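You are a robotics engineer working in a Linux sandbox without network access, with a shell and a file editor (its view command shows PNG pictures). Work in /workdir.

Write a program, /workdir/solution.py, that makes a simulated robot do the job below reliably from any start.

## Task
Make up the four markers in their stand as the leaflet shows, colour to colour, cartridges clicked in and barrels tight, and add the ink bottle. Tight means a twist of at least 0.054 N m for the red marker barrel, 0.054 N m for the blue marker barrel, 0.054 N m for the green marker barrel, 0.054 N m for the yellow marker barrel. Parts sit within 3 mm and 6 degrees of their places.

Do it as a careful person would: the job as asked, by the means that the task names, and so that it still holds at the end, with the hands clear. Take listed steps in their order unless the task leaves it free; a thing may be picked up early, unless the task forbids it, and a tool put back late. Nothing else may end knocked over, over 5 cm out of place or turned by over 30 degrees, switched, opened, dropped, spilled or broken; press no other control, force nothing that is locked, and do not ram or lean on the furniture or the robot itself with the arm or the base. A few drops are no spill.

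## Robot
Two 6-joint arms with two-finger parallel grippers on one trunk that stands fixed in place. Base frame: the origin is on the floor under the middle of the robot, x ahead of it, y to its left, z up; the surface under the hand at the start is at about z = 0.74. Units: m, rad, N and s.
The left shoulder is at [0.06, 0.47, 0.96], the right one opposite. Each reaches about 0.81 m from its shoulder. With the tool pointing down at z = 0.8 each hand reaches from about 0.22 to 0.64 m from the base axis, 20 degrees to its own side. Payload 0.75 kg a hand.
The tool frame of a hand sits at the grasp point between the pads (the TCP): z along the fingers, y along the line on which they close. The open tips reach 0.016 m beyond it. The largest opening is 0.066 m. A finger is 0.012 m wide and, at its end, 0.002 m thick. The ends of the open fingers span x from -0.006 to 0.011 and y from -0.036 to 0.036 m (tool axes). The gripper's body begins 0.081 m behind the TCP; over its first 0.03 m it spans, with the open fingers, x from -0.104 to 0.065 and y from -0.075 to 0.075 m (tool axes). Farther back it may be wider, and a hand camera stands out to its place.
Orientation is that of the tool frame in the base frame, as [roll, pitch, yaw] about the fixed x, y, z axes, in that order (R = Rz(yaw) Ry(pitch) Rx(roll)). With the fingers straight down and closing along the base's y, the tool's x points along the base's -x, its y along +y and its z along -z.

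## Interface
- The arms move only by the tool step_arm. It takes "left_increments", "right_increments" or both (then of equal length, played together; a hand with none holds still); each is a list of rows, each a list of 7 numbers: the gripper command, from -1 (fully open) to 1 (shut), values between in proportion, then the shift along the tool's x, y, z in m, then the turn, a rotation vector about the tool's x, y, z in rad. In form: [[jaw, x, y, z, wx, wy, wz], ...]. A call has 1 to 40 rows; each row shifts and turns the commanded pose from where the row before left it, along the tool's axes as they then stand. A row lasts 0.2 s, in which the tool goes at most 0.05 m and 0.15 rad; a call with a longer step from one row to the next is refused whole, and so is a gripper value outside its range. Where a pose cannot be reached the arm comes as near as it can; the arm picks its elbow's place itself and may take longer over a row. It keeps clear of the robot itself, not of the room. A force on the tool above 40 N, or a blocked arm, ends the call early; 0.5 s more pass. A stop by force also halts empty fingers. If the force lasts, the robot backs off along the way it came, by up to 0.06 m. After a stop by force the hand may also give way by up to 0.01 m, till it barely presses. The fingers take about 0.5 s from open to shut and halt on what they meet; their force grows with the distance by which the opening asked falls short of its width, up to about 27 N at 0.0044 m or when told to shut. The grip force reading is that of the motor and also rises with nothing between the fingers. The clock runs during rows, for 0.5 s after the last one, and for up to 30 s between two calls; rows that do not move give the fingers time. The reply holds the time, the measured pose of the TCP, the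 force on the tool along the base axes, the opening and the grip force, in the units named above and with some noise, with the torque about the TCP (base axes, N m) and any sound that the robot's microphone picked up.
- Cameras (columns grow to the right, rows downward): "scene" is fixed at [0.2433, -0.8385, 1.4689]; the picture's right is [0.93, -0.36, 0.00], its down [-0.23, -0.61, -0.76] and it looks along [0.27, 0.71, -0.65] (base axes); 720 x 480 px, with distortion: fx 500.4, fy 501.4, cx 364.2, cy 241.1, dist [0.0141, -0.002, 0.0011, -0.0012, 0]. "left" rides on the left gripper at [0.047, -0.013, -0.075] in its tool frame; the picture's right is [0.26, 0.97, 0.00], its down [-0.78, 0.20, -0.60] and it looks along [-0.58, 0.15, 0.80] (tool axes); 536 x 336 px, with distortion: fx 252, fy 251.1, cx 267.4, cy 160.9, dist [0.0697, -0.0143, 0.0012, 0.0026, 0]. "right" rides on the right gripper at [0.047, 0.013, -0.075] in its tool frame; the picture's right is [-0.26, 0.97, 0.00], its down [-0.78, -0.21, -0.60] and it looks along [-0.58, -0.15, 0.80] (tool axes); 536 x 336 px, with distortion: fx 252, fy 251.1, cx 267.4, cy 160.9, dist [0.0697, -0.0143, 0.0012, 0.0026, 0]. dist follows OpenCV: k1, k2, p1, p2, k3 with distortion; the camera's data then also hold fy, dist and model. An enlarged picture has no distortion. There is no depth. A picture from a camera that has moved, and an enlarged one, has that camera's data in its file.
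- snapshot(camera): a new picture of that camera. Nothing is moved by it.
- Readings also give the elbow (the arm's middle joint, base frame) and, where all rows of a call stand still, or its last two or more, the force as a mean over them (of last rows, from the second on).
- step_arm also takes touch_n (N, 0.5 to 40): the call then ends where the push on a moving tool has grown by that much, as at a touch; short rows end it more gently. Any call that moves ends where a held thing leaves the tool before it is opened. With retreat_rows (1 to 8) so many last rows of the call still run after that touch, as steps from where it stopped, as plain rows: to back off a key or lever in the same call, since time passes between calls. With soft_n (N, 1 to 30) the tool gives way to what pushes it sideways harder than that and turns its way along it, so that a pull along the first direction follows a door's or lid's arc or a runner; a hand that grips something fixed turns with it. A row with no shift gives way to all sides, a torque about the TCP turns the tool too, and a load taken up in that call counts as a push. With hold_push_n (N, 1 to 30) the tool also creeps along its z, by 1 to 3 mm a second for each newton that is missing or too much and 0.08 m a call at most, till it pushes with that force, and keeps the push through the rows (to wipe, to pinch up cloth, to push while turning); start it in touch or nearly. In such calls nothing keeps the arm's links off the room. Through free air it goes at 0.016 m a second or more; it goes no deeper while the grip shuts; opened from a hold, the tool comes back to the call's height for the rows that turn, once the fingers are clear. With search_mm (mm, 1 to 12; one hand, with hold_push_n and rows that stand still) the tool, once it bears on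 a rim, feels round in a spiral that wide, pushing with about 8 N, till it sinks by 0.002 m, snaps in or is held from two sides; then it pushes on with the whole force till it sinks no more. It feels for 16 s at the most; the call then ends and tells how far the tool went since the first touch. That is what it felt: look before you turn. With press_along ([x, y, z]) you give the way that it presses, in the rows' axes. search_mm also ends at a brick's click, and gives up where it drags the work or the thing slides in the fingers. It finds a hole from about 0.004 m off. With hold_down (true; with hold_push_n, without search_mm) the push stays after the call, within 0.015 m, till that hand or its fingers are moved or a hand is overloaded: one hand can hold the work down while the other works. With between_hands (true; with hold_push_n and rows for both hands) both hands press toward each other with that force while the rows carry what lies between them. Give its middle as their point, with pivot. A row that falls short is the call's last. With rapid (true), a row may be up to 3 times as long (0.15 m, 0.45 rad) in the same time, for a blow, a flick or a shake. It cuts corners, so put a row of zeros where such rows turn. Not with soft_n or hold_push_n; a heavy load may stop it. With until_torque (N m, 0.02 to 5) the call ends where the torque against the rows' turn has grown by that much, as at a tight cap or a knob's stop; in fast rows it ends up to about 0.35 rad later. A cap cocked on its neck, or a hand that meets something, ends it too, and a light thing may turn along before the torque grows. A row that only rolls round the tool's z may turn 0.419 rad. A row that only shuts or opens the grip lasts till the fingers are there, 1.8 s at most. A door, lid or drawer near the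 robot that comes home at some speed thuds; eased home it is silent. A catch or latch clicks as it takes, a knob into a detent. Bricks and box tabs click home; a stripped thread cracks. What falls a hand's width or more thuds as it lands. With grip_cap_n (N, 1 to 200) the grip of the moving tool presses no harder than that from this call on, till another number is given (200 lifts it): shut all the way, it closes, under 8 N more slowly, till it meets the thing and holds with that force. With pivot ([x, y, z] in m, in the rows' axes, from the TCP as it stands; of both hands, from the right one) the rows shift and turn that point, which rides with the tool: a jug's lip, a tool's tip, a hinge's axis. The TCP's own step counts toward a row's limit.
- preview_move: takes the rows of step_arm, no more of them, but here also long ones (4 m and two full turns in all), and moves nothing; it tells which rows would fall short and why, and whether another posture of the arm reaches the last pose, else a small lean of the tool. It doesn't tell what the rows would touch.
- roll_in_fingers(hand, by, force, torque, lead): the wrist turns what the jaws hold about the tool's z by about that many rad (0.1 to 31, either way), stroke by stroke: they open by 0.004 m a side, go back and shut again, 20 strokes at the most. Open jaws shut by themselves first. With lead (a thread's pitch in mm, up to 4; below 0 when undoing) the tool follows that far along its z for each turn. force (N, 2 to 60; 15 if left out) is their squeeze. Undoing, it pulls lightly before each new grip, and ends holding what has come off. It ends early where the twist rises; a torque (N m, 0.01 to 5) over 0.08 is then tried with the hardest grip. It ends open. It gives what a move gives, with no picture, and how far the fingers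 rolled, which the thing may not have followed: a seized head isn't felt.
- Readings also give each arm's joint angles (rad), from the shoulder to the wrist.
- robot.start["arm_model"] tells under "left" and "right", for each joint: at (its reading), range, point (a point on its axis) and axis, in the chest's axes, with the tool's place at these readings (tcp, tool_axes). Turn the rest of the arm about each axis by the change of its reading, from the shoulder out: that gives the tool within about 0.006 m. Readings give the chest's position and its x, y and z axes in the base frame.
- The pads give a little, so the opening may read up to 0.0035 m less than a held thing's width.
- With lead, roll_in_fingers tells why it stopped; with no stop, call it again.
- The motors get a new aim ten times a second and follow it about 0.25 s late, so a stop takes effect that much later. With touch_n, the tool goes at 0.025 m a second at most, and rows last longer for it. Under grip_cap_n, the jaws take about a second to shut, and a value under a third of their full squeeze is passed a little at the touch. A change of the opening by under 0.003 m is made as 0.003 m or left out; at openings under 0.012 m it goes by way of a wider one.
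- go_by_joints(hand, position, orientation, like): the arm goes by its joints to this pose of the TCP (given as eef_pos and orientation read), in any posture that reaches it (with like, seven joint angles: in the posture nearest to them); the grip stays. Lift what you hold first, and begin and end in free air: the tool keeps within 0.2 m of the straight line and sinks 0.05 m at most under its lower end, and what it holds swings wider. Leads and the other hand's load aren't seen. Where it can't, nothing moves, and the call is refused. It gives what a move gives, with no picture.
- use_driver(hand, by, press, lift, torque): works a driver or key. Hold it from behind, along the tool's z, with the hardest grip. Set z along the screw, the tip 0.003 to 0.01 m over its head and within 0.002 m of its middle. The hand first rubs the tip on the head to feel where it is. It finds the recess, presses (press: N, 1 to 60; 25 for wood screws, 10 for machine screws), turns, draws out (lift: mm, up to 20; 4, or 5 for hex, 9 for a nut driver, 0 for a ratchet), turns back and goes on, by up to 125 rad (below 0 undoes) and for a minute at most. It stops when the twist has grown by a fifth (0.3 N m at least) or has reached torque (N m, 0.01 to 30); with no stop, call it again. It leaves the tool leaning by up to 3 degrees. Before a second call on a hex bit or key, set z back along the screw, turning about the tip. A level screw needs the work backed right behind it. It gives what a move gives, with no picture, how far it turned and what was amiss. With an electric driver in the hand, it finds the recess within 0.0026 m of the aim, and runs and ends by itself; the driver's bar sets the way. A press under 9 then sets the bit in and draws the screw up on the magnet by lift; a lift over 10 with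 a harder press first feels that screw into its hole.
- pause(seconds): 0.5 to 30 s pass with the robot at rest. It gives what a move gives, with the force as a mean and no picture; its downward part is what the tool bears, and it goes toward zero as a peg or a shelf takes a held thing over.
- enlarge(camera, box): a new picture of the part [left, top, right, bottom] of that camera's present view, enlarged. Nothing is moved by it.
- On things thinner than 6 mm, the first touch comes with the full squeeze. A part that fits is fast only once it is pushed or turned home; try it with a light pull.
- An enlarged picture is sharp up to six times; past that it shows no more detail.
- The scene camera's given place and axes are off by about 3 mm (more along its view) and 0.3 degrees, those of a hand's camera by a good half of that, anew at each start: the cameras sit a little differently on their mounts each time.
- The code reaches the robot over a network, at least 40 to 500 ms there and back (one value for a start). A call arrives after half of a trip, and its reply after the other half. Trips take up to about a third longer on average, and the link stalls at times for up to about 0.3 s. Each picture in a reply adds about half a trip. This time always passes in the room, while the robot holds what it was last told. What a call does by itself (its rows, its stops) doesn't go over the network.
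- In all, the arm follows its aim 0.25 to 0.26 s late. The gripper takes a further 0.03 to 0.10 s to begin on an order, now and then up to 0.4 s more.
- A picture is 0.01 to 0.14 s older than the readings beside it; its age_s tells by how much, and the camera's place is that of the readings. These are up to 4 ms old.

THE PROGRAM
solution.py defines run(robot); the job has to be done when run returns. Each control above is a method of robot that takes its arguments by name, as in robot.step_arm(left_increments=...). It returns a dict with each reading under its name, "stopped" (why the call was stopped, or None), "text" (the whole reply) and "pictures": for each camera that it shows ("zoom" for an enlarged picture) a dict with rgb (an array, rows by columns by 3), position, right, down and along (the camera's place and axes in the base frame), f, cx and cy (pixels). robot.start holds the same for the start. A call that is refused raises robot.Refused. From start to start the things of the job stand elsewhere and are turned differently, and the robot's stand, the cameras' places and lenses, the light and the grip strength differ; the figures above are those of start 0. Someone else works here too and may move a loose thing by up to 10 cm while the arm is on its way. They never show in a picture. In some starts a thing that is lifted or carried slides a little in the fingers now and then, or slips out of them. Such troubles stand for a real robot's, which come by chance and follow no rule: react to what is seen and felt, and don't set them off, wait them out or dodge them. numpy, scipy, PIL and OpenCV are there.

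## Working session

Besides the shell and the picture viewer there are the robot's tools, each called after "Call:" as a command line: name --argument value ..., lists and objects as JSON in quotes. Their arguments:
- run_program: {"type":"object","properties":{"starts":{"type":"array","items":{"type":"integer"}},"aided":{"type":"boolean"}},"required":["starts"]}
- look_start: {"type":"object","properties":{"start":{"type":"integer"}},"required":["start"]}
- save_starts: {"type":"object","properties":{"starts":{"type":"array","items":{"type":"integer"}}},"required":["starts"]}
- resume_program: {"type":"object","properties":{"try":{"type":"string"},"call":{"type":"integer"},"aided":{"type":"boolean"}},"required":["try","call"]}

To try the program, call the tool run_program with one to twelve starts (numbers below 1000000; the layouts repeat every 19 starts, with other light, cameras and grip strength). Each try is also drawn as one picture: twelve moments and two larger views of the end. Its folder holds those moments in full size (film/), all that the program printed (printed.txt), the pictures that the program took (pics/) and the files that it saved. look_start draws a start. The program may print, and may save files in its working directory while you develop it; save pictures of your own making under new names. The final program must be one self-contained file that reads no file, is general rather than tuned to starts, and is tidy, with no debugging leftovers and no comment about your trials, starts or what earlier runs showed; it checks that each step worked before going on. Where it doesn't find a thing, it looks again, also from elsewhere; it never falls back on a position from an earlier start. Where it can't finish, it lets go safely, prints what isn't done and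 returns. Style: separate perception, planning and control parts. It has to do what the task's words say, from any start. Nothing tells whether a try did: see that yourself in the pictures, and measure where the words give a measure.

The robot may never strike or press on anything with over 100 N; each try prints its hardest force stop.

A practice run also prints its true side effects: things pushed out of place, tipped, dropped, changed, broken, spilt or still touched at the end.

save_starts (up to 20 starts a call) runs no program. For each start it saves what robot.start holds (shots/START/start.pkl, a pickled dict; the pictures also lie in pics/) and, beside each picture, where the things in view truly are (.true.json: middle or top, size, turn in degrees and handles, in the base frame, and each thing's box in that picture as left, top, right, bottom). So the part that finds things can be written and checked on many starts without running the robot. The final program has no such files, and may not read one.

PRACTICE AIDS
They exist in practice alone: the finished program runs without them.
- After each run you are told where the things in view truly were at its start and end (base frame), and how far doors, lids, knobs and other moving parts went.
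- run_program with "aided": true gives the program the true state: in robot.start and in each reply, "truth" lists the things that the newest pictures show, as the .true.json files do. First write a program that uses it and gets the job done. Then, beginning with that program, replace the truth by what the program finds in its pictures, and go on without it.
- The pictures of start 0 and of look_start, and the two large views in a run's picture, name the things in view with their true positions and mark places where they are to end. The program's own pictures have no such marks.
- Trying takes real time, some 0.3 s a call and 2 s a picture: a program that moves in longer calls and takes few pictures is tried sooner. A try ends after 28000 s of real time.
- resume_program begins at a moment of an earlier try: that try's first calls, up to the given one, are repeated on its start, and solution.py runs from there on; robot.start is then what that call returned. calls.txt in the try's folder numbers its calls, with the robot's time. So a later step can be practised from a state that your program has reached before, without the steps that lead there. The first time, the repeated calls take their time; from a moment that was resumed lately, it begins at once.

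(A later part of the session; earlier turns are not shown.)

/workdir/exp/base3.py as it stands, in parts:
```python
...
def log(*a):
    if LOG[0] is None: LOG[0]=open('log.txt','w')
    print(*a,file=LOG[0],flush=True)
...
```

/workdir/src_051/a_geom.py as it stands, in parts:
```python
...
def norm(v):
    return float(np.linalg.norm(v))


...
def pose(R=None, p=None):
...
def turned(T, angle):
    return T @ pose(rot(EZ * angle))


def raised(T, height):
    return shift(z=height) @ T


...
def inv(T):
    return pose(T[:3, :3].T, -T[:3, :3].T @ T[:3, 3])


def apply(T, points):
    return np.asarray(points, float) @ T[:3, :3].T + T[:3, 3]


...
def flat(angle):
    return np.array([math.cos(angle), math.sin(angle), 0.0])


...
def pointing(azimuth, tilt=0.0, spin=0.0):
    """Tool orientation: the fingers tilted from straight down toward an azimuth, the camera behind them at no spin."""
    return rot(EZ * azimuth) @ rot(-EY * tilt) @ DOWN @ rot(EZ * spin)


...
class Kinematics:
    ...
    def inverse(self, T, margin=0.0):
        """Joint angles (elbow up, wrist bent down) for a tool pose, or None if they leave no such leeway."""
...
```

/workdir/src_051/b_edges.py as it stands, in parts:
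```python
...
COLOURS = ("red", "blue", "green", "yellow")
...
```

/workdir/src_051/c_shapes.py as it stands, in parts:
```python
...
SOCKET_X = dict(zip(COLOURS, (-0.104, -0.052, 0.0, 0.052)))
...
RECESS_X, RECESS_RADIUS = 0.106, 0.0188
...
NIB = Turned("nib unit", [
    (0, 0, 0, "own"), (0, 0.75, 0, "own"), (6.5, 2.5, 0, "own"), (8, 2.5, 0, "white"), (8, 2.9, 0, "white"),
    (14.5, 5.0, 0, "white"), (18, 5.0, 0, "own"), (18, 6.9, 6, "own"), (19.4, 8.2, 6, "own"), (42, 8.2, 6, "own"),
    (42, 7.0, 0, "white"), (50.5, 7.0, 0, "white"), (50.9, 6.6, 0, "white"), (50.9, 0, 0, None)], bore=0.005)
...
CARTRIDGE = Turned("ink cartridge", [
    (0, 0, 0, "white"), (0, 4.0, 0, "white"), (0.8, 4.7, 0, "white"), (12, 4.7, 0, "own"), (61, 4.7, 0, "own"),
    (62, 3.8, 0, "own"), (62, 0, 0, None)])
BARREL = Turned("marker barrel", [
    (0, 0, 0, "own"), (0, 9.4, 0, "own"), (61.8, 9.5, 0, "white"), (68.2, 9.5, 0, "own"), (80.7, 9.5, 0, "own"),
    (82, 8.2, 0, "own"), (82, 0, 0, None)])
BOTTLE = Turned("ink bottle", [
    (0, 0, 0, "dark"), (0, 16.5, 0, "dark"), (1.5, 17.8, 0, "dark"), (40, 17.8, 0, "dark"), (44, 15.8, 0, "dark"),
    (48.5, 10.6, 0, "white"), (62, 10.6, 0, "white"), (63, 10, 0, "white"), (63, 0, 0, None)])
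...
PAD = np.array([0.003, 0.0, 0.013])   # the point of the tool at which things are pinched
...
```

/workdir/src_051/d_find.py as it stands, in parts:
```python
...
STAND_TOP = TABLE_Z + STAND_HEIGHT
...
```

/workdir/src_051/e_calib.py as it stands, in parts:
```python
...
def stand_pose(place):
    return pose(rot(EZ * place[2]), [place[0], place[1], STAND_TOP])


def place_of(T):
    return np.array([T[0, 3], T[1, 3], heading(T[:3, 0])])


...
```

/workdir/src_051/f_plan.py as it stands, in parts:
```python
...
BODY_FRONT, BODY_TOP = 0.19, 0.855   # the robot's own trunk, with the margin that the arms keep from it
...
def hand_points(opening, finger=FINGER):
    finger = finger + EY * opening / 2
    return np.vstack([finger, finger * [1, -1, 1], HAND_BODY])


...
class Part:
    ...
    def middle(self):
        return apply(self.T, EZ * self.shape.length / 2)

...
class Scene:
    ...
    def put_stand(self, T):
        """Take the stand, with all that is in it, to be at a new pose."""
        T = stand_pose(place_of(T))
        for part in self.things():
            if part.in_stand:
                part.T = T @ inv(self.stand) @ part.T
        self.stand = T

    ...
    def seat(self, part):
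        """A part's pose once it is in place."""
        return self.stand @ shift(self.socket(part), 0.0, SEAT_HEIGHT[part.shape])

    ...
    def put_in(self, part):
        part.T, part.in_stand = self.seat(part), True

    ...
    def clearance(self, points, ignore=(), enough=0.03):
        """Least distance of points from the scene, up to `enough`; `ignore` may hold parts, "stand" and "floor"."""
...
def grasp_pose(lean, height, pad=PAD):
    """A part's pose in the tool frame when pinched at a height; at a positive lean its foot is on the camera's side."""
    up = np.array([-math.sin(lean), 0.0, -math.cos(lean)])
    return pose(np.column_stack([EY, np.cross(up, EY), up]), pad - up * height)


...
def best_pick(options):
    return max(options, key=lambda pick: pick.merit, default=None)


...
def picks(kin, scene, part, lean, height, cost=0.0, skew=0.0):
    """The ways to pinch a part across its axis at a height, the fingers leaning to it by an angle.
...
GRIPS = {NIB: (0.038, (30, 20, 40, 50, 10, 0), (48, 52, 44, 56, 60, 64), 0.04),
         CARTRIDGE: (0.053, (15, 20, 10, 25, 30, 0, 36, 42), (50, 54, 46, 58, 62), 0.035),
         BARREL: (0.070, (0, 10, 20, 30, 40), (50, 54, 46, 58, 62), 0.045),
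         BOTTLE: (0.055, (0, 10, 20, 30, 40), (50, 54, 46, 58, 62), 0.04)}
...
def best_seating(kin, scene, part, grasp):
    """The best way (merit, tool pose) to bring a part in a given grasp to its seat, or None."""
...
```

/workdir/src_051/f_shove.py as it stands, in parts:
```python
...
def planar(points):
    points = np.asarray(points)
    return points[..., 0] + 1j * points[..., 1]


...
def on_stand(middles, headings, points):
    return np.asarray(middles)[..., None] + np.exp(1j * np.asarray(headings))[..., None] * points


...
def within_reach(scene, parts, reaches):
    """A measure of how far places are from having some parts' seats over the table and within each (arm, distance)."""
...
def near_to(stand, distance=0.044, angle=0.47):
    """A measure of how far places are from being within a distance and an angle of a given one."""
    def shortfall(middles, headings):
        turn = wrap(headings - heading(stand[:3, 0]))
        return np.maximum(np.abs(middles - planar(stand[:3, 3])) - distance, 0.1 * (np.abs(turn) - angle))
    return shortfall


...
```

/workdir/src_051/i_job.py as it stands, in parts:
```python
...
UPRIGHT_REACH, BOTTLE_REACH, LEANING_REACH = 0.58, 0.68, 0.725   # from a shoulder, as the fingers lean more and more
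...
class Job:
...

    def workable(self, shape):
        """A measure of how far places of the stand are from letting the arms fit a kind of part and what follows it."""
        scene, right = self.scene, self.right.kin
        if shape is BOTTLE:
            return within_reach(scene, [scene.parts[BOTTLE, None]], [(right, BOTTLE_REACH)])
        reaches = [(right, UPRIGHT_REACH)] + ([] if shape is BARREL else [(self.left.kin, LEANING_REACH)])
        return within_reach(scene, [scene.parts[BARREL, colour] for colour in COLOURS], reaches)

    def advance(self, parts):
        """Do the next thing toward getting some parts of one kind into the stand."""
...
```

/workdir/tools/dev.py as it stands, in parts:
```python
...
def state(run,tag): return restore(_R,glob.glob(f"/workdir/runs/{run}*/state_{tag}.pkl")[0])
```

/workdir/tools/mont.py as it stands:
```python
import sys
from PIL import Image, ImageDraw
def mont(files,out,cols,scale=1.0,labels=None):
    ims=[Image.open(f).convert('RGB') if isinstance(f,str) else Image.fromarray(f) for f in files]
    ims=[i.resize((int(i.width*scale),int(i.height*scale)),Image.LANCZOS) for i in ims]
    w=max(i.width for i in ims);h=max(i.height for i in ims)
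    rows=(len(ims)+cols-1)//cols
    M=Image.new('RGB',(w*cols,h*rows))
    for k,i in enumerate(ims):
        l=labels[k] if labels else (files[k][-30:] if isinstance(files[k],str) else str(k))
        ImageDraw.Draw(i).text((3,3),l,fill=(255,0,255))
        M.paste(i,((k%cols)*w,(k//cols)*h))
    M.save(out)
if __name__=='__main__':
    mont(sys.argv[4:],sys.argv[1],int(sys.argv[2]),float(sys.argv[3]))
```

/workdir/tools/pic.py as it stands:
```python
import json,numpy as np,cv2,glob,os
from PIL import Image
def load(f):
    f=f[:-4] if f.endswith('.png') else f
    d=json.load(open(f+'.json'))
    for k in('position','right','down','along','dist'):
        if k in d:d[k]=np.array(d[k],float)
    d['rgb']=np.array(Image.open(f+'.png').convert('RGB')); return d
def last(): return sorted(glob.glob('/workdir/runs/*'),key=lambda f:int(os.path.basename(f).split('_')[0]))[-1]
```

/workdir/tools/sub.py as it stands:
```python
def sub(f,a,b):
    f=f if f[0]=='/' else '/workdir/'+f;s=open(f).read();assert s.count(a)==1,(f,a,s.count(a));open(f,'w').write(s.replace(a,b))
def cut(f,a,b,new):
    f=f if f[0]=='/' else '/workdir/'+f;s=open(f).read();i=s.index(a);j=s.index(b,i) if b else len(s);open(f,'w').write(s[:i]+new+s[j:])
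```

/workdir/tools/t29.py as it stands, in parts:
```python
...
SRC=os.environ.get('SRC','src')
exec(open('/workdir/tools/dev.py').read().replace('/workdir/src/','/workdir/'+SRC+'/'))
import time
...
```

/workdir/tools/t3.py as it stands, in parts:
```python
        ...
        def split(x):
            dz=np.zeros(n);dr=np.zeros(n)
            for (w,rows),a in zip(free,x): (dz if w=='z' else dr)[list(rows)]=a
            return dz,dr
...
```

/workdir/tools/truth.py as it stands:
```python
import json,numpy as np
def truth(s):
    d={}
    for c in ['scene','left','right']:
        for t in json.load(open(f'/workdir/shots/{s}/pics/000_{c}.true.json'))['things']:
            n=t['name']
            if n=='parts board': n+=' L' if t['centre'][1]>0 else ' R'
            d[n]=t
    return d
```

```bash
cd /workdir; cat > /tmp/t.py <<'EOF'
exec(open('/workdir/tools/dev.py').read())
job=state('051_start67','yellow_marker_barrel');sc=job.scene;L,R=job.arms
sc.put_stand(stand_pose([0.3859,-0.001,1.2831]))
p=sc.parts[BOTTLE,None];print(p.middle,sc.seat(p)[:3,3],norm((sc.seat(p)[:3,3]-R.shoulder)[:2]),place_of(job.home),sc.front,[c.T[:3,3].round(3) for c in sc.collars])
for lean in (0,10,20,30,40,50):
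    pk=picks(R,sc,p,lean,0.055)
    g=grasp_pose(math.radians(lean),0.055)
    s=[best_seating(k,sc,p,g) for k in (L,R)]
    print(lean,len(pk),pk and round(best_pick(pk).merit,2),[x and round(x[0],2) for x in s], len(picks(R,sc,p,-lean,0.055)), [x and round(x[0],2) for k in (L,R) for x in [best_seating(k,sc,p,grasp_pose(math.radians(-lean),0.055))]])
EOF
python3 /tmp/t.py; cat src/f_shove.py
```

```text
[ 0.3176 -0.4446  0.7799] [0.416  0.1006 0.768 ] 0.6726251786111436 [ 0.401  -0.0066  1.1535] 0.24400000000000013 [array([ 0.356, -0.418,  0.747]), array([0.415, 0.36 , 0.749]), array([0.346, 0.36 , 0.749]), array([0.347, 0.211, 0.748]), array([0.51 , 0.377, 0.749]), array([0.415, 0.211, 0.748]), array([0.509, 0.32 , 0.749]), array([0.508, 0.26 , 0.748]), array([0.509, 0.202, 0.747]), array([ 0.444, -0.406,  0.746]), array([ 0.431, -0.315,  0.747]), array([ 0.348, -0.325,  0.747])]
0 22 2.64 [2.0, None] 22 [2.0, None]
10 22 2.64 [2.0, None] 24 [2.0, None]
20 20 2.64 [2.0, None] 22 [2.0, None]
30 20 2.64 [2.0, None] 17 [2.0, None]
40 18 2.64 [2.0, None] 17 [2.0, None]
50 14 2.64 [2.0, None] 15 [2.0, None]


# ======================================================================
# Planning: sliding the stand. Points on the table are complex numbers; a place is a middle and a heading.
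# ======================================================================

STAND_GYRATION = 0.124   # the lever at which the stand turns as readily as it slides
FINGERTIP = np.array([0.003, 0.0, TIP_Z])
STROKE_STEP, STROKE_STEPS = 0.0125, 14
HOLE_LEAN = 0.36   # fingers that lean more ride up out of a hole


def planar(points):
    points = np.asarray(points)
    return points[..., 0] + 1j * points[..., 1]


def spatial(point, height=0.0):
    return np.array([point.real, point.imag, height])


def cross(a, b):
    return (np.conj(a) * b).imag


def on_stand(middles, headings, points):
    return np.asarray(middles)[..., None] + np.exp(1j * np.asarray(headings))[..., None] * points


def outside(points, half):
    return np.maximum(np.abs(points.real) - half[0], np.abs(points.imag) - half[1])


def corners(half):
    return np.array([a * half[0] + 1j * b * half[1] for a in (-1, 1) for b in (-1, 1)])


def travel(before, after):
    """How far the stand's parts go between two poses, on the whole."""
    change = place_of(inv(before) @ after)
    return math.hypot(norm(change[:2]), STAND_GYRATION * change[2])


def closer_than(room, part):
    """A measure of how far places of the stand are from leaving some room round a loose part."""
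    axis = planar(apply(part.T, np.linspace(0, part.shape.length, 4)[:, None] * EZ))

    def shortfall(middles, headings):
        local = (axis - np.asarray(middles)[..., None]) * np.exp(-1j * np.asarray(headings))[..., None]
        return room + part.shape.radius - outside(local, STAND_HALF).min(-1)
    return shortfall


def measured(shortfall, stand):
    return shortfall(planar(stand[:3, 3]), heading(stand[:3, 0]))


def both(first, second):
    return lambda middles, headings: np.maximum(first(middles, headings), second(middles, headings))


def crowding(scene, middles, headings):
    """How far the stand at each of many places intrudes on the other things, or goes over the table's edge."""
    own = on_stand(middles, headings, corners(STAND_HALF))
    terms = [own.real.max(-1) - scene.back, max(scene.front, BODY_FRONT + 0.02) - own.real.min(-1)]
    for board in scene.boards.values():
        middle, turn = planar(board[:3, 3]), planar(board[:3, 0])
        terms.append(0.004 - outside((own - middle) / turn, BOARD_HALF).min(-1))
        local = (middle + turn * corners(BOARD_HALF) - middles[..., None]) * np.exp(-1j * headings)[..., None]
        terms.append(0.004 - outside(local, STAND_HALF).min(-1))
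    for part in scene.things():
        if not part.in_stand and not scene.on_board(part.middle):
            terms.append(closer_than(0.015, part)(middles, headings))
    return np.maximum(np.max(terms, 0), 0.0)


def within_reach(scene, parts, reaches):
    """A measure of how far places are from having some parts' seats over the table and within each (arm, distance)."""
    def shortfall(middles, headings):
        sockets = on_stand(middles, headings, np.array([scene.socket(part) for part in parts]))
        terms = [np.abs(sockets - planar(kin.shoulder)).max(-1) - reach for kin, reach in reaches]
        return np.max(terms + [max(scene.front, BODY_FRONT + 0.09) - sockets.real.min(-1)], 0)
    return shortfall


def near_to(stand, distance=0.044, angle=0.47):
    """A measure of how far places are from being within a distance and an angle of a given one."""
    def shortfall(middles, headings):
        turn = wrap(headings - heading(stand[:3, 0]))
        return np.maximum(np.abs(middles - planar(stand[:3, 3])) - distance, 0.1 * (np.abs(turn) - angle))
    return shortfall


def contacts(scene):
    """The ways to slide the stand: a point of it, a direction, a wall's inward normal (0 in a hole) and a cost."""
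    holes = {"bottle": (RECESS_X, 0.0), "red": (SOCKET_X["red"], 0.5)}
    ways = [(x, np.exp(1j * angle), 0, cost) for name, (x, cost) in holes.items() if name not in scene.filled()
            for angle in np.arange(24) * math.pi / 12]
    walls = [(x - normal * STAND_HALF[1], normal) for normal in (1j, -1j) for x in np.linspace(-0.11, 0.11, 7)]
    walls += [(1j * y - normal * STAND_HALF[0], normal) for normal in (1, -1) for y in (-0.02, 0.0, 0.02)]
    ways += [(point, normal * np.exp(1j * angle), normal, 0.2) for point, normal in walls for angle in (-0.2, 0.0, 0.2)]
    return [np.array(column) for column in zip(*ways)]


def balks(barred, kin, tips, ways):
    """Whether strokes of an arm from some places in some directions are like barred ones (arm, place, direction, radius)."""
    return sum(((ways * np.conj(way)).real > 0.9) & (np.abs(tips - tip) < radius)
               for other, tip, way, radius in barred if other is kin) > 0


def slide(scene, arms, middles, headings, barred):
    """Places and costs after every step of every straight stroke from each of some places (step, place, stroke).

    Fingers in a hole take their point of the stand along; on a wall they slide, and push only square to it.
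    """
    points, directions, normals, costs = contacts(scene)
    way = on_stand(0j, headings, directions)
    tip = on_stand(middles, headings, points)
    wall_ends = np.where(normals.real, STAND_HALF[1], STAND_HALF[0])
    tall = any(part.in_stand and part.shape is BARREL for part in scene.things())
    headroom = np.where(tall & (normals != 0) & (points.real < RECESS_X), 0.0, 0.45)   # for leaning over the stand
    middles, headings = middles[:, None], headings[:, None]
    allowed, worst, trail = crowding(scene, middles, headings), np.zeros(way.shape), []
    awkward = np.array([np.zeros(way.shape) + 99 * balks(barred, kin, tip, way) for kin in arms])
    for step in range(STROKE_STEPS):
        lever, inward = tip + way * STROKE_STEP * step - middles, normals * np.exp(1j * headings)
        in_hole = way - 1j * lever * cross(lever, way) / (STAND_GYRATION ** 2 + np.abs(lever) ** 2)
        on_wall = inward * (inward.conj() * way).real / (1 + (cross(lever, inward) / STAND_GYRATION) ** 2)
        force = np.where(normals, on_wall, in_hole)
        slipping = (np.abs(cross(inward, way)) > 0.5) | (np.abs(cross(lever, inward)) > wall_ends - 0.015)
        middles = middles + STROKE_STEP * force
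        headings = headings + STROKE_STEP * cross(lever, force) / STAND_GYRATION ** 2
        worst = np.maximum(worst, 100 * (crowding(scene, middles, headings) - allowed) + 99 * slipping)
        for k, kin in enumerate(arms):
            for at in (tip + way * STROKE_STEP * (step + 1), tip - way * 0.02 * np.abs(normals)):
                out = at - planar(kin.shoulder)
                lean = np.maximum(np.abs(out) - 0.575, 0) / 0.2
                overhang = lean * np.maximum(-(way.conj() * out).real / np.abs(out), 0)
                cramped = np.minimum(at.real - 0.025, (at - 0.075 * way * np.abs(normals)).real) < BODY_FRONT
                beyond = (lean > np.where(normals, 0.75, HOLE_LEAN)) | (overhang > headroom) | cramped
                awkward[k] = np.maximum(awkward[k], overhang + 0.5 * lean + 99 * beyond)
        trail.append((middles, headings, 1 + costs + 0.03 * step + worst + awkward.min(0)))
    return [np.array(column) for column in zip(*trail)]


class Stroke:
    """A straight run of the shut fingers, in a hole of the stand or against its side."""

    def __init__(self, scene, before, contact, steps, after):
        point, direction, normal, _ = (column[contact] for column in contacts(scene))
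        self.way = before[:3, :3] @ spatial(direction)
        self.in_hole, self.before, self.stand = normal == 0, before, after
        play, depth = (-0.005, 0.02) if not self.in_hole else (0.012, 0.010) if point == RECESS_X else (0.0, 0.006)
        at = apply(before, spatial(point, -depth))
        self.start = at if self.in_hole else at - 0.022 * (before[:3, :3] @ spatial(normal))
        self.stations = [at + self.way * play, at + self.way * (play + steps * STROKE_STEP)]
        self.kin = self.R = None

    def bar(self, kin, radius):
        return kin, planar(self.stations[0]), planar(self.way), radius

    def tools(self, R):
        return [pose(R, point) @ pose(p=-FINGERTIP) for point in (self.start, *self.stations)]

    def has_room(self, scene, R):
        points, present, room = hand_points(0.0), scene.stand, True
        for stand, T in zip((self.before, self.before, self.stand), self.tools(R)):
            scene.put_stand(stand)
            room = (room and scene.clearance(apply(T, points), ["stand", "floor"], 0.009) > 0.008
                    and scene.clearance(apply(T, points[points[:, 2] < -0.03]), (), 0.009) > 0.008)
        scene.put_stand(present)
        return room

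    def choose_hand(self, scene, arms):
        """Find the arm and the orientation that suit the stroke best. Returns whether there are any."""
        arms = [kin for kin in arms if not balks(scene.failed_strokes, kin, planar(self.stations[0]), planar(self.way))]
        options = []
        for lean, azimuth, spin in itertools.product(np.radians([0, 10, 20, 30, 40, 50]), np.arange(12) * math.pi / 6,
                                                     np.arange(8) * math.pi / 4):
            R = pointing(azimuth, lean, spin)
            overhang = -R[:, 2] @ self.way + 0.1 * (1 - R[:, 0] @ self.way)
            unfit = overhang > 0.55 or (self.in_hole and lean > HOLE_LEAN) or (azimuth and not lean)
            first, _, last = self.tools(R)
            for kin in [] if unfit else arms:
                joints = [kin.inverse(T, 0.05) for T in (raised(first, 0.06), first, last, raised(last, 0.06))]
                if all(q is not None for q in joints) and np.ptp(joints, axis=0).max() < 0.9:
                    ease = min(0.2, *(kin.leeway(q) for q in joints))
                    options.append((3 * ease - 2 * max(overhang, 0) - 0.3 * lean - 0.1 * abs(joints[1][5]), kin, R))
        options.sort(key=lambda option: -option[0])
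        self.kin, self.R = next(((kin, R) for _, kin, R in options if self.has_room(scene, R)), (None, None))
        return self.kin is not None


def revisits(trail, middles, headings):
    """How many of the stand's earlier poses lie close to each of many places."""
    return sum(np.hypot(np.abs(middles - planar(T[:3, 3])), STAND_GYRATION * wrap(headings - heading(T[:3, 0]))) < 0.018
               for T in trail)


def cost_of_ending(scene, shortfall, middles, headings):
    """What it costs, in strokes, to leave the stand at each of many places: short of its goal, crowded or by the trunk."""
    missing, nearest = shortfall(middles, headings), on_stand(middles, headings, corners(STAND_HALF)).real.min(-1)
    return (100 * np.maximum(missing + 0.015, 0) + 10 * np.clip(missing / 0.005 + 1, 0, 1)
            + 100 * crowding(scene, middles, headings) + 40 * np.maximum(BODY_FRONT + 0.1 - nearest, 0))


def cheapest_run(scene, arms, shortfall, barred):
    """The run of up to four strokes that best does away with a shortfall; it is empty if none is worth making."""
    middles, headings = planar(scene.stand[None, :3, 3]), np.array([heading(scene.stand[:3, 0])])
    lowest, best, spent, runs = cost_of_ending(scene, shortfall, middles, headings)[0], [], np.zeros(1), [[]]
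    for _ in range(4):
        middles, headings, costs = slide(scene, arms, middles, headings, barred)
        spent = (costs + 1.5 * revisits(scene.trail, middles, headings) + spent[:, None]).ravel()
        middles, headings = middles.ravel(), headings.ravel()
        total = spent + cost_of_ending(scene, shortfall, middles, headings)
        order = np.argsort(total)[:6000]
        cells = np.round(np.column_stack([middles.real, middles.imag, 0.12 * headings])[order] / 0.02)
        beam = order[np.sort(np.unique(cells, axis=0, return_index=True)[1])[:60]]
        middles, headings = middles[beam], headings[beam]
        runs = [runs[earlier] + [(contact, step + 1, stand_pose([middle.real, middle.imag, turn]))]
                for step, earlier, contact, middle, turn in zip(*np.unravel_index(beam, costs.shape), middles, headings)]
        if total[beam[0]] < lowest:
            lowest, best = total[beam[0]], runs[0]
        spent = spent[beam] + 12 * np.maximum(shortfall(middles, headings), 0)   # gains are better made early
    befores = [scene.stand] + [after for _, _, after in best]
    return [Stroke(scene, before, *leg) for before, leg in zip(befores, best)]


def next_stroke(scene, arms, shortfall):
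    """The first stroke of the best run toward doing away with a shortfall that the arms have room for, or None."""
    barred, fallback = list(scene.failed_strokes), None
    for _ in range(20):
        run = cheapest_run(scene, arms, shortfall, barred)
        blocked = next((stroke for stroke in run if not stroke.choose_hand(scene, arms)), None)
        if blocked is None:
            return run[0] if run else fallback
        if run[0].kin and measured(shortfall, run[0].stand) < measured(shortfall, scene.stand) - 0.01:
            fallback = fallback or run[0]
        barred += [blocked.bar(kin, 0.045) for kin in arms]
    return fallback
```

```bash
cd /workdir; cat > /tmp/t.py <<'EOF'
exec(open('/workdir/tools/dev.py').read())
job=state('051_start67','yellow_marker_barrel');sc=job.scene;L,R=job.arms
p=sc.parts[BOTTLE,None];sc.boards={};sc.collars=[];sc.back=0.8
for az in (1.0,0.7):
  print('azimuth',az,' d:',np.arange(0.58,0.71,0.01))
  for a in range(0,181,15):
    row=[]
    for d in np.arange(0.58,0.71,0.01):
        best=[]
        for sg in (1,-1):
            rec=R.shoulder[:2]+d*flat(az)[:2];h=az+sg*math.radians(a)
            sc.put_stand(stand_pose([*(rec-RECESS_X*flat(h)[:2]),h]))
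            v=[best_seating(R,sc,p,grasp_pose(math.radians(l),0.055)) for l in (0,10,20,30,40)]
            best.append(max([x[0] for x in v if x],default=0))
        row.append(min(best))
    print(a,np.round(row,1),flush=True)
EOF
python3 /tmp/t.py
```

```text
azimuth 1.0  d: [0.58 0.59 0.6  0.61 0.62 0.63 0.64 0.65 0.66 0.67 0.68 0.69 0.7 ]
0 [2.  2.  2.  1.9 1.9 1.9 1.8 1.7 1.5 0.  0.  0.  0. ]
15 [2.  2.  2.  1.9 1.9 1.9 1.8 1.7 1.5 0.  0.  0.  0. ]
30 [2.  2.  2.  1.9 1.9 1.9 1.8 1.6 1.4 0.  0.  0.  0. ]
45 [2.  2.  2.  2.  1.9 1.8 1.7 1.5 0.  0.  0.  0.  0. ]
60 [2.  2.  2.  2.  2.  2.  2.  2.  1.9 1.7 1.5 0.  0. ]
75 [2.  2.  2.  2.  2.  2.  2.  2.  2.  2.  1.9 1.8 1.7]
90 [2.  2.  2.  2.  2.  2.  2.  2.  2.  2.  2.  2.  1.9]
105 [2. 2. 2. 2. 2. 2. 2. 2. 2. 2. 2. 2. 2.]
120 [2. 2. 2. 2. 2. 2. 2. 2. 2. 2. 2. 2. 2.]
135 [2. 2. 2. 2. 2. 2. 2. 2. 2. 2. 2. 2. 2.]
150 [2. 2. 2. 2. 2. 2. 2. 2. 2. 2. 2. 2. 2.]
165 [2. 2. 2. 2. 2. 2. 2. 2. 2. 2. 2. 2. 2.]
180 [2. 2. 2. 2. 2. 2. 2. 2. 2. 2. 2. 2. 2.]
azimuth 0.7  d: [0.58 0.59 0.6  0.61 0.62 0.63 0.64 0.65 0.66 0.67 0.68 0.69 0.7 ]
0 [2.  2.  2.  1.9 1.9 1.9 1.8 1.7 1.5 0.  0.  0.  0. ]
15 [2.  2.  2.  1.9 1.9 1.9 1.8 1.7 1.5 0.  0.  0.  0. ]
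30 [2.  2.  2.  1.9 1.9 1.9 1.8 1.7 1.4 0.  0.  0.  0. ]
45 [2.  2.  2.  2.  2.  1.9 1.7 1.5 0.  0.  0.  0.  0. ]
60 [2.  2.  2.  2.  2.  2.  2.  2.  1.9 1.8 1.6 0.  0. ]
75 [2.  2.  2.  2.  2.  2.  2.  2.  2.  2.  2.  1.8 1.7]
90 [2.  2.  2.  2.  2.  2.  2.  2.  2.  2.  2.  2.  1.9]
105 [2. 2. 2. 2. 2. 2. 2. 2. 2. 2. 2. 2. 2.]
120 [2. 2. 2. 2. 2. 2. 2. 2. 2. 2. 2. 2. 2.]
135 [2. 2. 2. 2. 2. 2. 2. 2. 2. 2. 2. 2. 2.]
150 [2. 2. 2. 2. 2. 2. 2. 2. 2. 2. 2. 2. 2.]
165 [2. 2. 2. 2. 2. 2. 2. 2. 2. 2. 2. 2. 2.]
180 [2. 2. 2. 2. 2. 2. 2. 2. 2. 2. 2. 2. 2.]
```

```bash
cd /workdir; grep -n "within_reach\|workable" src/*.py tools/t29.py; cat > /tmp/e.py <<'EOF'
exec(open('/workdir/tools/sub.py').read())
S='src/f_shove.py'
cut(S,'def within_reach(','def near_to(','''def within_reach(scene, sockets, reaches, onward=0.0):
    """A measure of how far places are from having some sockets over the table and within each (arm, distance).

    The points that lie `onward` from them along the stand have to be within reach too.
    """
    def shortfall(middles, headings):
        near, far = (on_stand(middles, headings, np.array(sockets) + step) for step in (0.0, onward))
        terms = [np.abs(at - planar(kin.shoulder)).max(-1) - reach for kin, reach in reaches for at in (near, far)]
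        return np.max(terms + [max(scene.front, BODY_FRONT + 0.09) - near.real.min(-1)], 0)
    return shortfall


''')
J='src/i_job.py'
sub(J,'''    def workable(self, shape):
        """A measure of how far places of the stand are from letting the arms fit a kind of part and what follows it."""
        scene, right = self.scene, self.right.kin
        if shape is BOTTLE:
            return within_reach(scene, [scene.parts[BOTTLE, None]], [(right, BOTTLE_REACH)])
        reaches = [(right, UPRIGHT_REACH)] + ([] if shape is BARREL else [(self.left.kin, LEANING_REACH)])
        return within_reach(scene, [scene.parts[BARREL, colour] for colour in COLOURS], reaches)
''','''    def workable(self, shape):
        """A measure of how far places of the stand are from letting the arms fit a kind of part and what follows it."""
        scene, right = self.scene, self.right.kin
        if shape is BOTTLE:   # the hand can lean less where the markers are on its side of the recess
            reach = max(UPRIGHT_REACH, BOTTLE_REACH - 0.03 * max(0, scene.parts[BOTTLE, None].setbacks - 1))
            return within_reach(scene, [RECESS_X], [(right, reach)], 0.05)
        reaches = [(right, UPRIGHT_REACH)] + ([] if shape is BARREL else [(self.left.kin, LEANING_REACH)])
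        return within_reach(scene, list(SOCKET_X.values()), reaches)
''')
EOF
python3 /tmp/e.py; python3 tools/final.py; python3 tools/lint.py; cat tools/t29.py
```

```text
src/f_shove.py:77:def within_reach(scene, parts, reaches):
src/i_job.py:199:                self.slide_stand(both(closer_than(0.035, part), self.workable(part.shape)), 3)
src/i_job.py:237:    def workable(self, shape):
src/i_job.py:241:            return within_reach(scene, [scene.parts[BOTTLE, None]], [(right, BOTTLE_REACH)])
src/i_job.py:243:        return within_reach(scene, [scene.parts[BARREL, colour] for colour in COLOURS], reaches)
src/i_job.py:247:        self.slide_stand(self.workable(parts[0].shape))
src/i_job.py:329:            if self.due(BOTTLE) and measured(self.workable(BOTTLE), self.home) < 0.02:
src/i_job.py:330:                self.return_stand(self.workable(BOTTLE))   # the empty recess gives the fingers a hold
tools/t29.py:34:            for _ in range(2): job.slide_stand(job.workable(shape))
tools/t29.py:35:            m=measured(job.workable(shape),sc.stand)
2894 lines; long: []
undefined set()
unused []
twice set()
import sys,os
SRC=os.environ.get('SRC','src')
exec(open('/workdir/tools/dev.py').read().replace('/workdir/src/','/workdir/'+SRC+'/'))
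import time
exec(open('/workdir/tools/top.py').read());ims=[]
def dbg(*a): pass
runs={}
for d in sorted(glob.glob('/workdir/runs/04[58]_start*')+glob.glob('/workdir/runs/050_start*')):
    if os.path.exists(d+'/state_survey.pkl'): runs[int(d.split('start')[1])%19]=d
sel=[int(a) for a in sys.argv[2:]] or sorted(runs)
tot=0;bad=0
for s in sel:
  for seed in range(*eval(sys.argv[1])):
    rng=np.random.default_rng(seed*100+s)
    job=restore(_R,runs[s]+'/state_survey.pkl');sc=job.scene;log=[];t0=time.time()
    for k,v in dict(trail=[]).items(): sc.__dict__.setdefault(k,v)
    if os.environ.get('RANDOM_PLACE'):
        mid=(sc.boards[1][1,3]+sc.boards[-1][1,3])/2;cx=sc.boards[1][0,3]
        while True:
            m,h=np.array([cx+rng.uniform(-.06,.13)+1j*(mid+rng.uniform(-.08,.1))]),np.array([rng.uniform(-np.pi,np.pi)])
            if crowding(sc,m,h)[0]==0 and m.real[0]<.6 and on_stand(m,h,corners(STAND_HALF)).real.min()>sc.front+.02: break
        sc.put_stand(stand_pose([m.real[0],m.imag[0],h[0]]));job.home=sc.stand;log.append(str(place_of(sc.stand).round(2)))
    def shove(st):
        n=norm(st.stations[1]-st.stations[0]);p=apply(inv(sc.stand),st.stations[0])
        log.append(f"{'L' if st.kin is job.arms[0] else 'R'}{('c' if p[0]>0 else 'r') if st.in_hole else 's'}{n*1000:.0f}")
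        if os.environ.get('V'): ims.append(top(sc,.2,.7,-.5,.15,480,text=log[-1],stands=[(job.home,(0,0,0)),(st.stand,(255,0,0))],hands=[np.linspace(*st.stations,30)]))
        a,b=place_of(sc.stand),place_of(st.stand);d=b-a;d[2]=wrap(d[2]);share=max(0.2,1+(rng.normal(-.003,.003))/n)
        sc.put_stand(stand_pose(a+d*share+rng.normal(0,1,3)*[.001+.05*n,.001+.05*n,.005+.6*n]))
    class H: pass
    H.shove=staticmethod(shove)
    job.hand_of=lambda kin:H;job.locate_stand=lambda hand=None:None;job.review=lambda p:None
    def fit_all(shape):
        for p in job.due(shape):
            for _ in range(2): job.slide_stand(job.workable(shape))
            m=measured(job.workable(shape),sc.stand)
            if m>0: log.append(f'SHORT{m*1000:.0f}')
            sc.put_in(p);p.done=True
        if shape in(BARREL,BOTTLE): log.append('|')
    job.fit_all=fit_all
    job.attempt=lambda step,*a:(step(*a),True)[1]
    job.assemble()
    c=place_of(inv(job.home)@sc.stand);dd,da=norm(c[:2])*1000,abs(math.degrees(c[2]));f=dd>48 or da>29 or any('SHORT' in x for x in log)
    tot+=job.strokes;bad+=f
    print(s,seed,*log,f'-> {dd:.0f}mm {da:.0f}deg','BAD' if f else '',f'{time.time()-t0:.0f}s',flush=True)
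print('strokes',tot,'bad',bad)
if ims: mont(ims,'v/a.png',5,1)
```

```bash
cd /workdir; python3 - <<'EOF'
exec(open('/workdir/tools/sub.py').read())
sub('tools/t29.py','''            sc.put_in(p);p.done=True
''','''            L,R=job.arms;kin=L if shape is CARTRIDGE else R
            v=max([x[0] for l in ((0,) if shape is BARREL else (0,15,30) if shape is NIB else GRIPS[shape][1]) for x in [best_seating(kin,sc,p,turned(grasp_pose(math.radians(l),GRIPS[shape][0]),math.pi/6))] if x],default=0)
            if v<1.3: log.append(f'{"SHORT" if v==0 else "tight"}:{p.name}:{v:.1f}')
            sc.put_in(p);p.done=True
''')
sub('tools/t29.py',"glob.glob('/workdir/runs/050_start*')","glob.glob('/workdir/runs/05[01]_start*')")
EOF
(python3 tools/t29.py 0,4 > /tmp/a.txt 2>&1 &  RANDOM_PLACE=1 python3 tools/t29.py 0,4 > /tmp/b.txt 2>&1; wait); grep "BAD\|tight\|strokes" /tmp/a.txt /tmp/b.txt; wc -l /tmp/a.txt /tmp/b.txt; grep "^10 " /tmp/a.txt
```

```text
/tmp/a.txt:0 1 Lr138 SHORT:yellow marker barrel:0.0 | Ls100 Rs62 | -> 18mm 7deg BAD 2s
/tmp/a.txt:1 0 Ls162 Rr63 SHORT:yellow marker barrel:0.0 | | Rs162 Rs25 -> 13mm 4deg BAD 4s
/tmp/a.txt:1 1 Ls162 Rr38 Rc12 SHORT:yellow marker barrel:0.0 | | Rs150 Rs50 Rs63 -> 12mm 8deg BAD 5s
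/tmp/a.txt:1 2 Ls162 Rc62 SHORT:yellow marker barrel:0.0 | | Rs150 Ls37 -> 9mm 4deg BAD 4s
/tmp/a.txt:2 0 Lr75 SHORT:red marker barrel:0.0 | Rc62 | -> 11mm 12deg BAD 2s
/tmp/a.txt:2 1 Lr75 SHORT:red marker barrel:0.0 | Rs62 | -> 17mm 5deg BAD 2s
/tmp/a.txt:4 0 Rc138 Rc75 SHORT:red marker barrel:0.0 | Rc100 | -> 26mm 14deg BAD 3s
/tmp/a.txt:5 1 Rc162 Rs162 Lr62 SHORT:red marker barrel:0.0 | Rc75 Ls175 Ls75 Rc62 | Ls25 -> 26mm 15deg BAD 8s
/tmp/a.txt:6 1 Rr112 Rs100 SHORT:yellow marker barrel:0.0 | | Rs62 Rs112 -> 14mm 11deg BAD 5s
/tmp/a.txt:7 1 Rr162 Rc125 Rs38 SHORT:yellow marker barrel:0.0 | Rs138 | -> 6mm 17deg BAD 7s
/tmp/a.txt:10 1 Lc113 SHORT:yellow marker barrel:0.0 | | Ls88 Rs112 Ls100 -> 17mm 12deg BAD 12s
/tmp/a.txt:10 3 Lc113 SHORT:yellow marker barrel:0.0 | | Ls87 -> 26mm 5deg BAD 4s
/tmp/a.txt:11 0 Rc162 Rr175 Rc38 SHORT:red marker barrel:0.0 | Rc150 Ls175 | -> 20mm 17deg BAD 7s
/tmp/a.txt:11 1 Rc162 Rr175 Rc50 SHORT:red marker barrel:0.0 | Rc88 Ls175 | -> 15mm 4deg BAD 6s
/tmp/a.txt:11 2 Rc162 Rs175 Rc87 SHORT:red marker barrel:0.0 | Rs87 Ls175 | -> 30mm 12deg BAD 6s
/tmp/a.txt:11 3 Rc162 Rs162 Rc88 SHORT:red marker barrel:0.0 | Rc75 Rs63 Ls175 | -> 29mm 4deg BAD 8s
/tmp/a.txt:12 2 Rr150 Rr113 SHORT:yellow marker barrel:0.0 | Rs150 Rs100 Rs25 | -> 13mm 8deg BAD 4s
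/tmp/a.txt:13 1 Rc100 Rc75 SHORT:red marker barrel:0.0 | Rc88 Rc88 | -> 12mm 12deg BAD 4s
/tmp/a.txt:15 0 Rs175 SHORT:red marker barrel:0.0 | Rs175 | -> 21mm 3deg BAD 2s
/tmp/a.txt:16 0 Rs163 SHORT:yellow marker barrel:0.0 | | Ls37 Ls150 -> 23mm 3deg BAD 3s
/tmp/a.txt:16 1 Rs163 SHORT:yellow marker barrel:0.0 | | Rs138 -> 4mm 6deg BAD 2s
/tmp/a.txt:17 1 Ls100 Rr88 SHORT:yellow marker barrel:0.0 | | Rs125 Rs62 -> 13mm 4deg BAD 5s
/tmp/a.txt:18 3 Lc162 Lc50 SHORT:yellow marker barrel:0.0 | | Rs62 Ls113 -> 14mm 8deg BAD 4s
/tmp/a.txt:strokes 272 bad 23
/tmp/b.txt:1 0 [ 0.53 -0.04 -0.61] Ls50 Rc75 SHORT:red marker barrel:0.0 | Rs75 Ls38 | -> 17mm 5deg BAD 3s
/tmp/b.txt:1 2 [0.56 0.06 0.12] Lr112 Lc25 Ls138 Ls50 SHORT:yellow marker barrel:0.0 | | Rs150 Rs100 Rs50 -> 17mm 11deg BAD 6s
/tmp/b.txt:1 3 [ 0.52 -0.02 -0.96] Lr125 Rc13 SHORT:yellow marker barrel:0.0 | Rs150 Rc37 | -> 13mm 0deg BAD 3s
/tmp/b.txt:2 3 [0.49 0.02 3.13] Lc175 Rs100 Rc25 SHORT:red marker barrel:0.0 | Rc138 Rs75 Lc88 | -> 11mm 6deg BAD 14s
/tmp/b.txt:5 2 [ 0.49 -0.07 -2.29] Rs62 Lr112 SHORT:red marker barrel:0.0 | Rs162 Rc150 Ls50 | -> 11mm 4deg BAD 5s
/tmp/b.txt:6 2 [0.56 0.06 0.39] Lr175 Rs138 SHORT:yellow marker barrel:0.0 | | Rs125 Rs137 Rs50 -> 22mm 19deg BAD 4s
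/tmp/b.txt:6 3 [ 0.55 -0.05  2.79] Rc125 Ls87 Rr75 SHORT:yellow marker barrel:0.0 | Rs125 Lc112 | -> 19mm 2deg BAD 3s
/tmp/b.txt:7 1 [ 0.57 -0.18  0.02] Rr125 Rc62 SHORT:yellow marker barrel:0.0 | | Rs100 Rs112 -> 20mm 13deg BAD 3s
/tmp/b.txt:11 0 [ 0.42 -0.04  0.64] Rr62 SHORT:yellow marker barrel:0.0 | | Rs38 -> 30mm 15deg BAD 2s
/tmp/b.txt:13 2 [ 0.58 -0.04 -0.6 ] Lr175 SHORT:yellow marker barrel:0.0 | | Ls125 Rs75 -> 15mm 8deg BAD 3s
/tmp/b.txt:13 3 [ 0.57 -0.08  1.75] Rr162 Rc150 SHORT:yellow marker barrel:0.0 | | Ls175 Rs125 -> 11mm 12deg BAD 4s
/tmp/b.txt:16 2 [ 0.5  -0.01  2.95] Lc88 Ls112 SHORT:yellow marker barrel:0.0 | Rs138 Lc50 | -> 4mm 5deg BAD 3s
/tmp/b.txt:16 3 [ 0.48 -0.05  2.38] Rr125 SHORT:yellow marker barrel:0.0 | Lc62 Rs75 | -> 14mm 7deg BAD 2s
/tmp/b.txt:17 0 [ 0.52 -0.01 -0.72] Lr162 SHORT:yellow marker barrel:0.0 | Rs50 Rc38 Rs125 | -> 17mm 3deg BAD 5s
/tmp/b.txt:17 1 [ 0.52  0.05 -1.24] Lr175 Rr138 Rc12 SHORT:yellow marker barrel:0.0 | Rs175 Rs38 Ls100 | -> 4mm 9deg BAD 4s
/tmp/b.txt:17 2 [0.58 0.02 2.55] Lc125 Ls112 Rr25 SHORT:red marker barrel:0.0 | Rs112 Lc100 | -> 16mm 1deg BAD 4s
/tmp/b.txt:17 3 [0.47 0.01 2.44] Lc25 Ls63 SHORT:yellow marker barrel:0.0 | Rs62 | -> 19mm 6deg BAD 4s
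/tmp/b.txt:strokes 295 bad 17
  77 /tmp/a.txt
  77 /tmp/b.txt
 154 total
10 0 Lc113 | | Ls62 Ls75 Rs175 -> 39mm 0deg  21s
10 1 Lc113 SHORT:yellow marker barrel:0.0 | | Ls88 Rs112 Ls100 -> 17mm 12deg BAD 12s
10 2 Lc113 | | Ls100 Rs125 Rs12 Ls50 -> 23mm 10deg  19s
10 3 Lc113 SHORT:yellow marker barrel:0.0 | | Ls87 -> 26mm 5deg BAD 4s
```

```bash
cd /workdir; python3 - <<'EOF'
exec(open('/workdir/tools/sub.py').read())
sub('tools/t29.py','''((0,) if shape is BARREL else (0,15,30)''','''((0,15,30)''')
sub('tools/t29.py','''            sc.put_in(p);p.done=True
''','''            sc.put_in(p);p.done=True
            if shape in (BARREL,CARTRIDGE):
                v=max([k.merit for k in picks(R,sc,p,0,0.068 if shape is BARREL else 0.054)],default=0)
                if v<1.8: log.append(f'{"SHORT" if v==0 else "tight"}:fasten {p.name}:{v:.1f}')
''')
EOF
(python3 tools/t29.py 0,4 > /tmp/a.txt 2>&1 &  RANDOM_PLACE=1 python3 tools/t29.py 0,4 > /tmp/b.txt 2>&1; wait); grep "BAD\|tight\|strokes" /tmp/a.txt /tmp/b.txt
```

```text
/tmp/a.txt:11 0 Rc162 Rr175 Rc38 SHORT:fasten red marker barrel:0.0 | Rc150 Ls175 | -> 20mm 17deg BAD 7s
/tmp/a.txt:11 1 Rc162 Rr175 Rc50 SHORT:fasten red ink cartridge:0.0 SHORT:fasten red marker barrel:0.0 | Rc88 Ls175 | -> 15mm 4deg BAD 6s
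/tmp/a.txt:strokes 272 bad 2
/tmp/b.txt:strokes 295 bad 0
```

```bash
cd /workdir; python3 - <<'EOF'
exec(open('/workdir/tools/sub.py').read())
sub('tools/t29.py','''                if v<1.8: log.append(f'{"SHORT" if v==0 else "tight"}:fasten {p.name}:{v:.1f}')
''','''                if v<1.8: log.append(f'{"SHORT" if v==0 else "tight"}:fasten {p.name}:{v:.1f} at {p.middle.round(3)} {norm((p.middle-R.shoulder)[:2]):.3f} back {sc.back:.3f} {[(round(sc.clearance(apply(T,hand_points(0.03)),[p]),4),R.inverse(T,0.04) is not None) for k in range(4) for T in [raised(turned(p.T,k*math.pi/2)@inv(grasp_pose(0,0.068)),0.05)]]}')
''')
EOF
python3 tools/t29.py 0,2 11; grep -n "def inverse" -A42 src/a_geom.py
```

```text
11 0 Rc162 Rr175 Rc38 SHORT:fasten red marker barrel:0.0 at [0.354 0.026 0.833] 0.577 back 0.673 [(0.03, False), (0.03, False), (0.03, False), (0.03, False)] | Rc150 Ls175 | -> 20mm 17deg BAD 7s
11 1 Rc162 Rr175 Rc50 SHORT:fasten red ink cartridge:0.0 at [0.365 0.022 0.823] 0.579 back 0.673 [(0.03, False), (0.03, False), (0.03, False), (0.03, False)] SHORT:fasten red marker barrel:0.0 at [0.365 0.022 0.833] 0.579 back 0.673 [(0.03, False), (0.03, False), (0.03, False), (0.03, False)] | Rc88 Ls175 | -> 15mm 4deg BAD 7s
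strokes 10 bad 2
227:    def inverse(self, T, margin=0.0):
228-        """Joint angles (elbow up, wrist bent down) for a tool pose, or None if they leave no such leeway."""
229-        s, T = self.sense, inv(self.base) @ T @ inv(self.seat)
230-        d = T[:3, 3] - T[:3, 2] * self.hand - self.shoulder
231-        bend = (d @ d - self.upper ** 2 - self.fore ** 2) / (2 * self.upper * self.fore)
232-        if abs(bend) > 1:
233-            return None
234-        bend = math.acos(bend)
235-        lean = math.atan2(math.hypot(d[0], d[1]), d[2]) - math.atan2(
236-            self.fore * math.sin(bend), self.upper + self.fore * math.cos(bend))
237-        W = (rot(EZ * heading(d)) @ rot(EY * (lean + bend))).T @ T[:3, :3]
238-        q = np.array([s * heading(d), lean - self.crank, bend + self.crank, s * math.atan2(W[1, 2], W[0, 2]),
239-                      math.acos(np.clip(W[2, 2], -1, 1)), s * math.atan2(W[2, 1], -W[2, 0])]) - self.zero_error
240-        return q if self.leeway(q) > margin else None
241-
242-    def leeway(self, q):
243-        """How far the joints are from their ends, from a stretched elbow and from a straight wrist."""
244-        least = q + np.minimum(self.zero_error, 0)
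245-        return min(*(q - self.limits[:, 0] - 0.03), *(self.limits[:, 1] - 0.03 - q),
246-                   0.5 * (least[2] - self.crank - 0.15), least[4] - 0.15)
247-
248-    def line(self, start, goal, step=0.02, turn=0.12):
249-        """Joint angles along a straight line of the tool."""
250-        move, spin = goal[:3, 3] - start[:3, 3], rotvec(start[:3, :3].T @ goal[:3, :3])
251-        count = max(1, math.ceil(max(norm(move) / step, norm(spin) / turn)))
252-        path = [self.inverse(pose(start[:3, :3] @ rot(spin * k / count), start[:3, 3] + move * k / count), -0.02)
253-                for k in range(1, count + 1)]
254-        if any(q is None for q in path):
255-            raise Trouble("a pose is out of reach")
256-        return path
```

```bash
cd /workdir; cat > /tmp/t.py <<'EOF'
exec(open('/workdir/tools/dev.py').read())
for r in sorted(glob.glob('/workdir/runs/05[01]_start*')):
    job=state(r.split('/')[-1],'survey');sc=job.scene;L,R=job.arms
    sc.boards={};sc.collars=[];sc.back=0.9
    for p in sc.parts.values(): p.T=None
    out=[]
    for shape,h in ((BARREL,0.068),(CARTRIDGE,0.054)):
      for az in (0.6,1.05):
        p=sc.parts[shape,'green'];best=0
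        for d in np.arange(0.56,0.61,0.002):
            sc.put_stand(stand_pose([*(R.shoulder[:2]+d*flat(az)[:2]),0.3]));sc.put_in(p)
            if picks(R,sc,p,0,h): best=d
            else: break
        p.T=None;p.in_stand=False;out.append(best)
    z=STAND_TOP+0.012+0.068+0.05
    simple=[max(d for d in np.arange(0.5,0.62,0.002) if R.inverse(pose(pointing(0.0),[*(R.shoulder[:2]+d*flat(az)[:2]),z])@pose(p=-PAD),0.04) is not None) for az in (0.6,1.05)]
    p=sc.parts[CARTRIDGE,'green'];lr=[]
    for az in (-0.7,-1.1):
        best=0
        for d in np.arange(0.69,0.78,0.004):
            sc.put_stand(stand_pose([*(L.shoulder[:2]+d*flat(az)[:2]),0.3]))
            if any(best_seating(L,sc,p,grasp_pose(math.radians(l),0.053)) for l in (36,42)): best=d
            else: break
        lr.append(best)
    print(r[-11:],np.round(out,3),np.round(simple,3),np.round(lr,3),R.zero_error.round(3),flush=True)
EOF
python3 /tmp/t.py
```

```text
050_start38 [0.58  0.58  0.584 0.584] [0.574 0.576] [0.734 0.734] [-0.002  0.001 -0.008  0.025 -0.031  0.006]
050_start39 [0.578 0.578 0.582 0.582] [0.574 0.574] [0.734 0.734] [-0.003  0.013  0.002  0.041 -0.043 -0.011]
050_start40 [0.582 0.584 0.586 0.588] [0.576 0.578] [0.738 0.734] [ 0.016  0.002 -0.005 -0.056  0.008 -0.033]
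050_start41 [0.58  0.582 0.584 0.584] [0.576 0.578] [0.738 0.734] [ 0.01   0.003 -0.005 -0.048 -0.012  0.009]
050_start42 [0.578 0.578 0.582 0.582] [0.574 0.574] [0.734 0.734] [-0.005  0.003 -0.     0.015 -0.001  0.015]
050_start43 [0.582 0.582 0.584 0.586] [0.576 0.578] [0.738 0.738] [ 0.002  0.005 -0.007 -0.052  0.034 -0.003]
050_start44 [0.58  0.58  0.584 0.584] [0.574 0.576] [0.734 0.734] [ 0.006  0.001 -0.001 -0.045  0.026  0.017]
050_start45 [0.582 0.582 0.586 0.586] [0.576 0.576] [0.734 0.734] [-0.001  0.001 -0.002  0.038 -0.038 -0.001]
050_start46 [0.58  0.582 0.584 0.586] [0.576 0.578] [0.734 0.734] [ 0.001  0.002  0.008 -0.04  -0.007  0.001]
050_start47 [0.582 0.58  0.586 0.584] [0.574 0.574] [0.734 0.734] [-0.023 -0.001 -0.002  0.059 -0.015  0.013]
050_start48 [0.586 0.584 0.59  0.588] [0.578 0.576] [0.726 0.726] [ 0.001  0.001  0.006  0.03   0.038 -0.023]
050_start50 [0.58  0.578 0.584 0.582] [0.572 0.572] [0.734 0.73 ] [-0.012  0.001 -0.003  0.057  0.031 -0.037]
051_start51 [0.582 0.582 0.586 0.586] [0.578 0.578] [0.734 0.734] [-0.01   0.004 -0.004 -0.011  0.054 -0.02 ]
051_start52 [0.582 0.584 0.586 0.588] [0.578 0.578] [0.738 0.738] [ 0.008  0.015 -0.001 -0.029 -0.016 -0.046]
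051_start53 [0.582 0.582 0.586 0.586] [0.576 0.576] [0.734 0.734] [-0.009  0.014 -0.019  0.007 -0.007 -0.065]
051_start54 [0.582 0.58  0.586 0.584] [0.576 0.574] [0.734 0.734] [-0.     0.002 -0.004  0.052  0.015 -0.011]
051_start55 [0.58  0.58  0.584 0.584] [0.574 0.576] [0.734 0.734] [-0.002  0.003 -0.001  0.008 -0.011  0.006]
051_start56 [0.58  0.582 0.584 0.584] [0.574 0.576] [0.734 0.734] [ 0.005 -0.002  0.003  0.006 -0.05   0.032]
051_start57 [0.58  0.58  0.584 0.584] [0.574 0.574] [0.734 0.734] [-0.001  0.001 -0.007  0.025 -0.032  0.008]
051_start59 [0.574 0.578 0.578 0.582] [0.57  0.574] [0.742 0.738] [ 0.007  0.006 -0.007 -0.06   0.008 -0.019]
051_start62 [0.58  0.582 0.584 0.584] [0.576 0.578] [0.738 0.734] [ 0.005  0.005 -0.006 -0.052  0.035 -0.006]
051_start64 [0.578 0.576 0.582 0.58 ] [0.57 0.57] [0.738 0.738] [-0.003 -0.001 -0.002  0.038 -0.037 -0.002]
051_start67 [0.582 0.58  0.584 0.584] [0.576 0.576] [0.73  0.726] [ 0.007  0.002  0.002  0.011  0.016 -0.011]
051_start68 [0.57  0.572 0.574 0.576] [0.566 0.568] [0.738 0.734] [-0.001 -0.001 -0.003 -0.    -0.034 -0.01 ]
```

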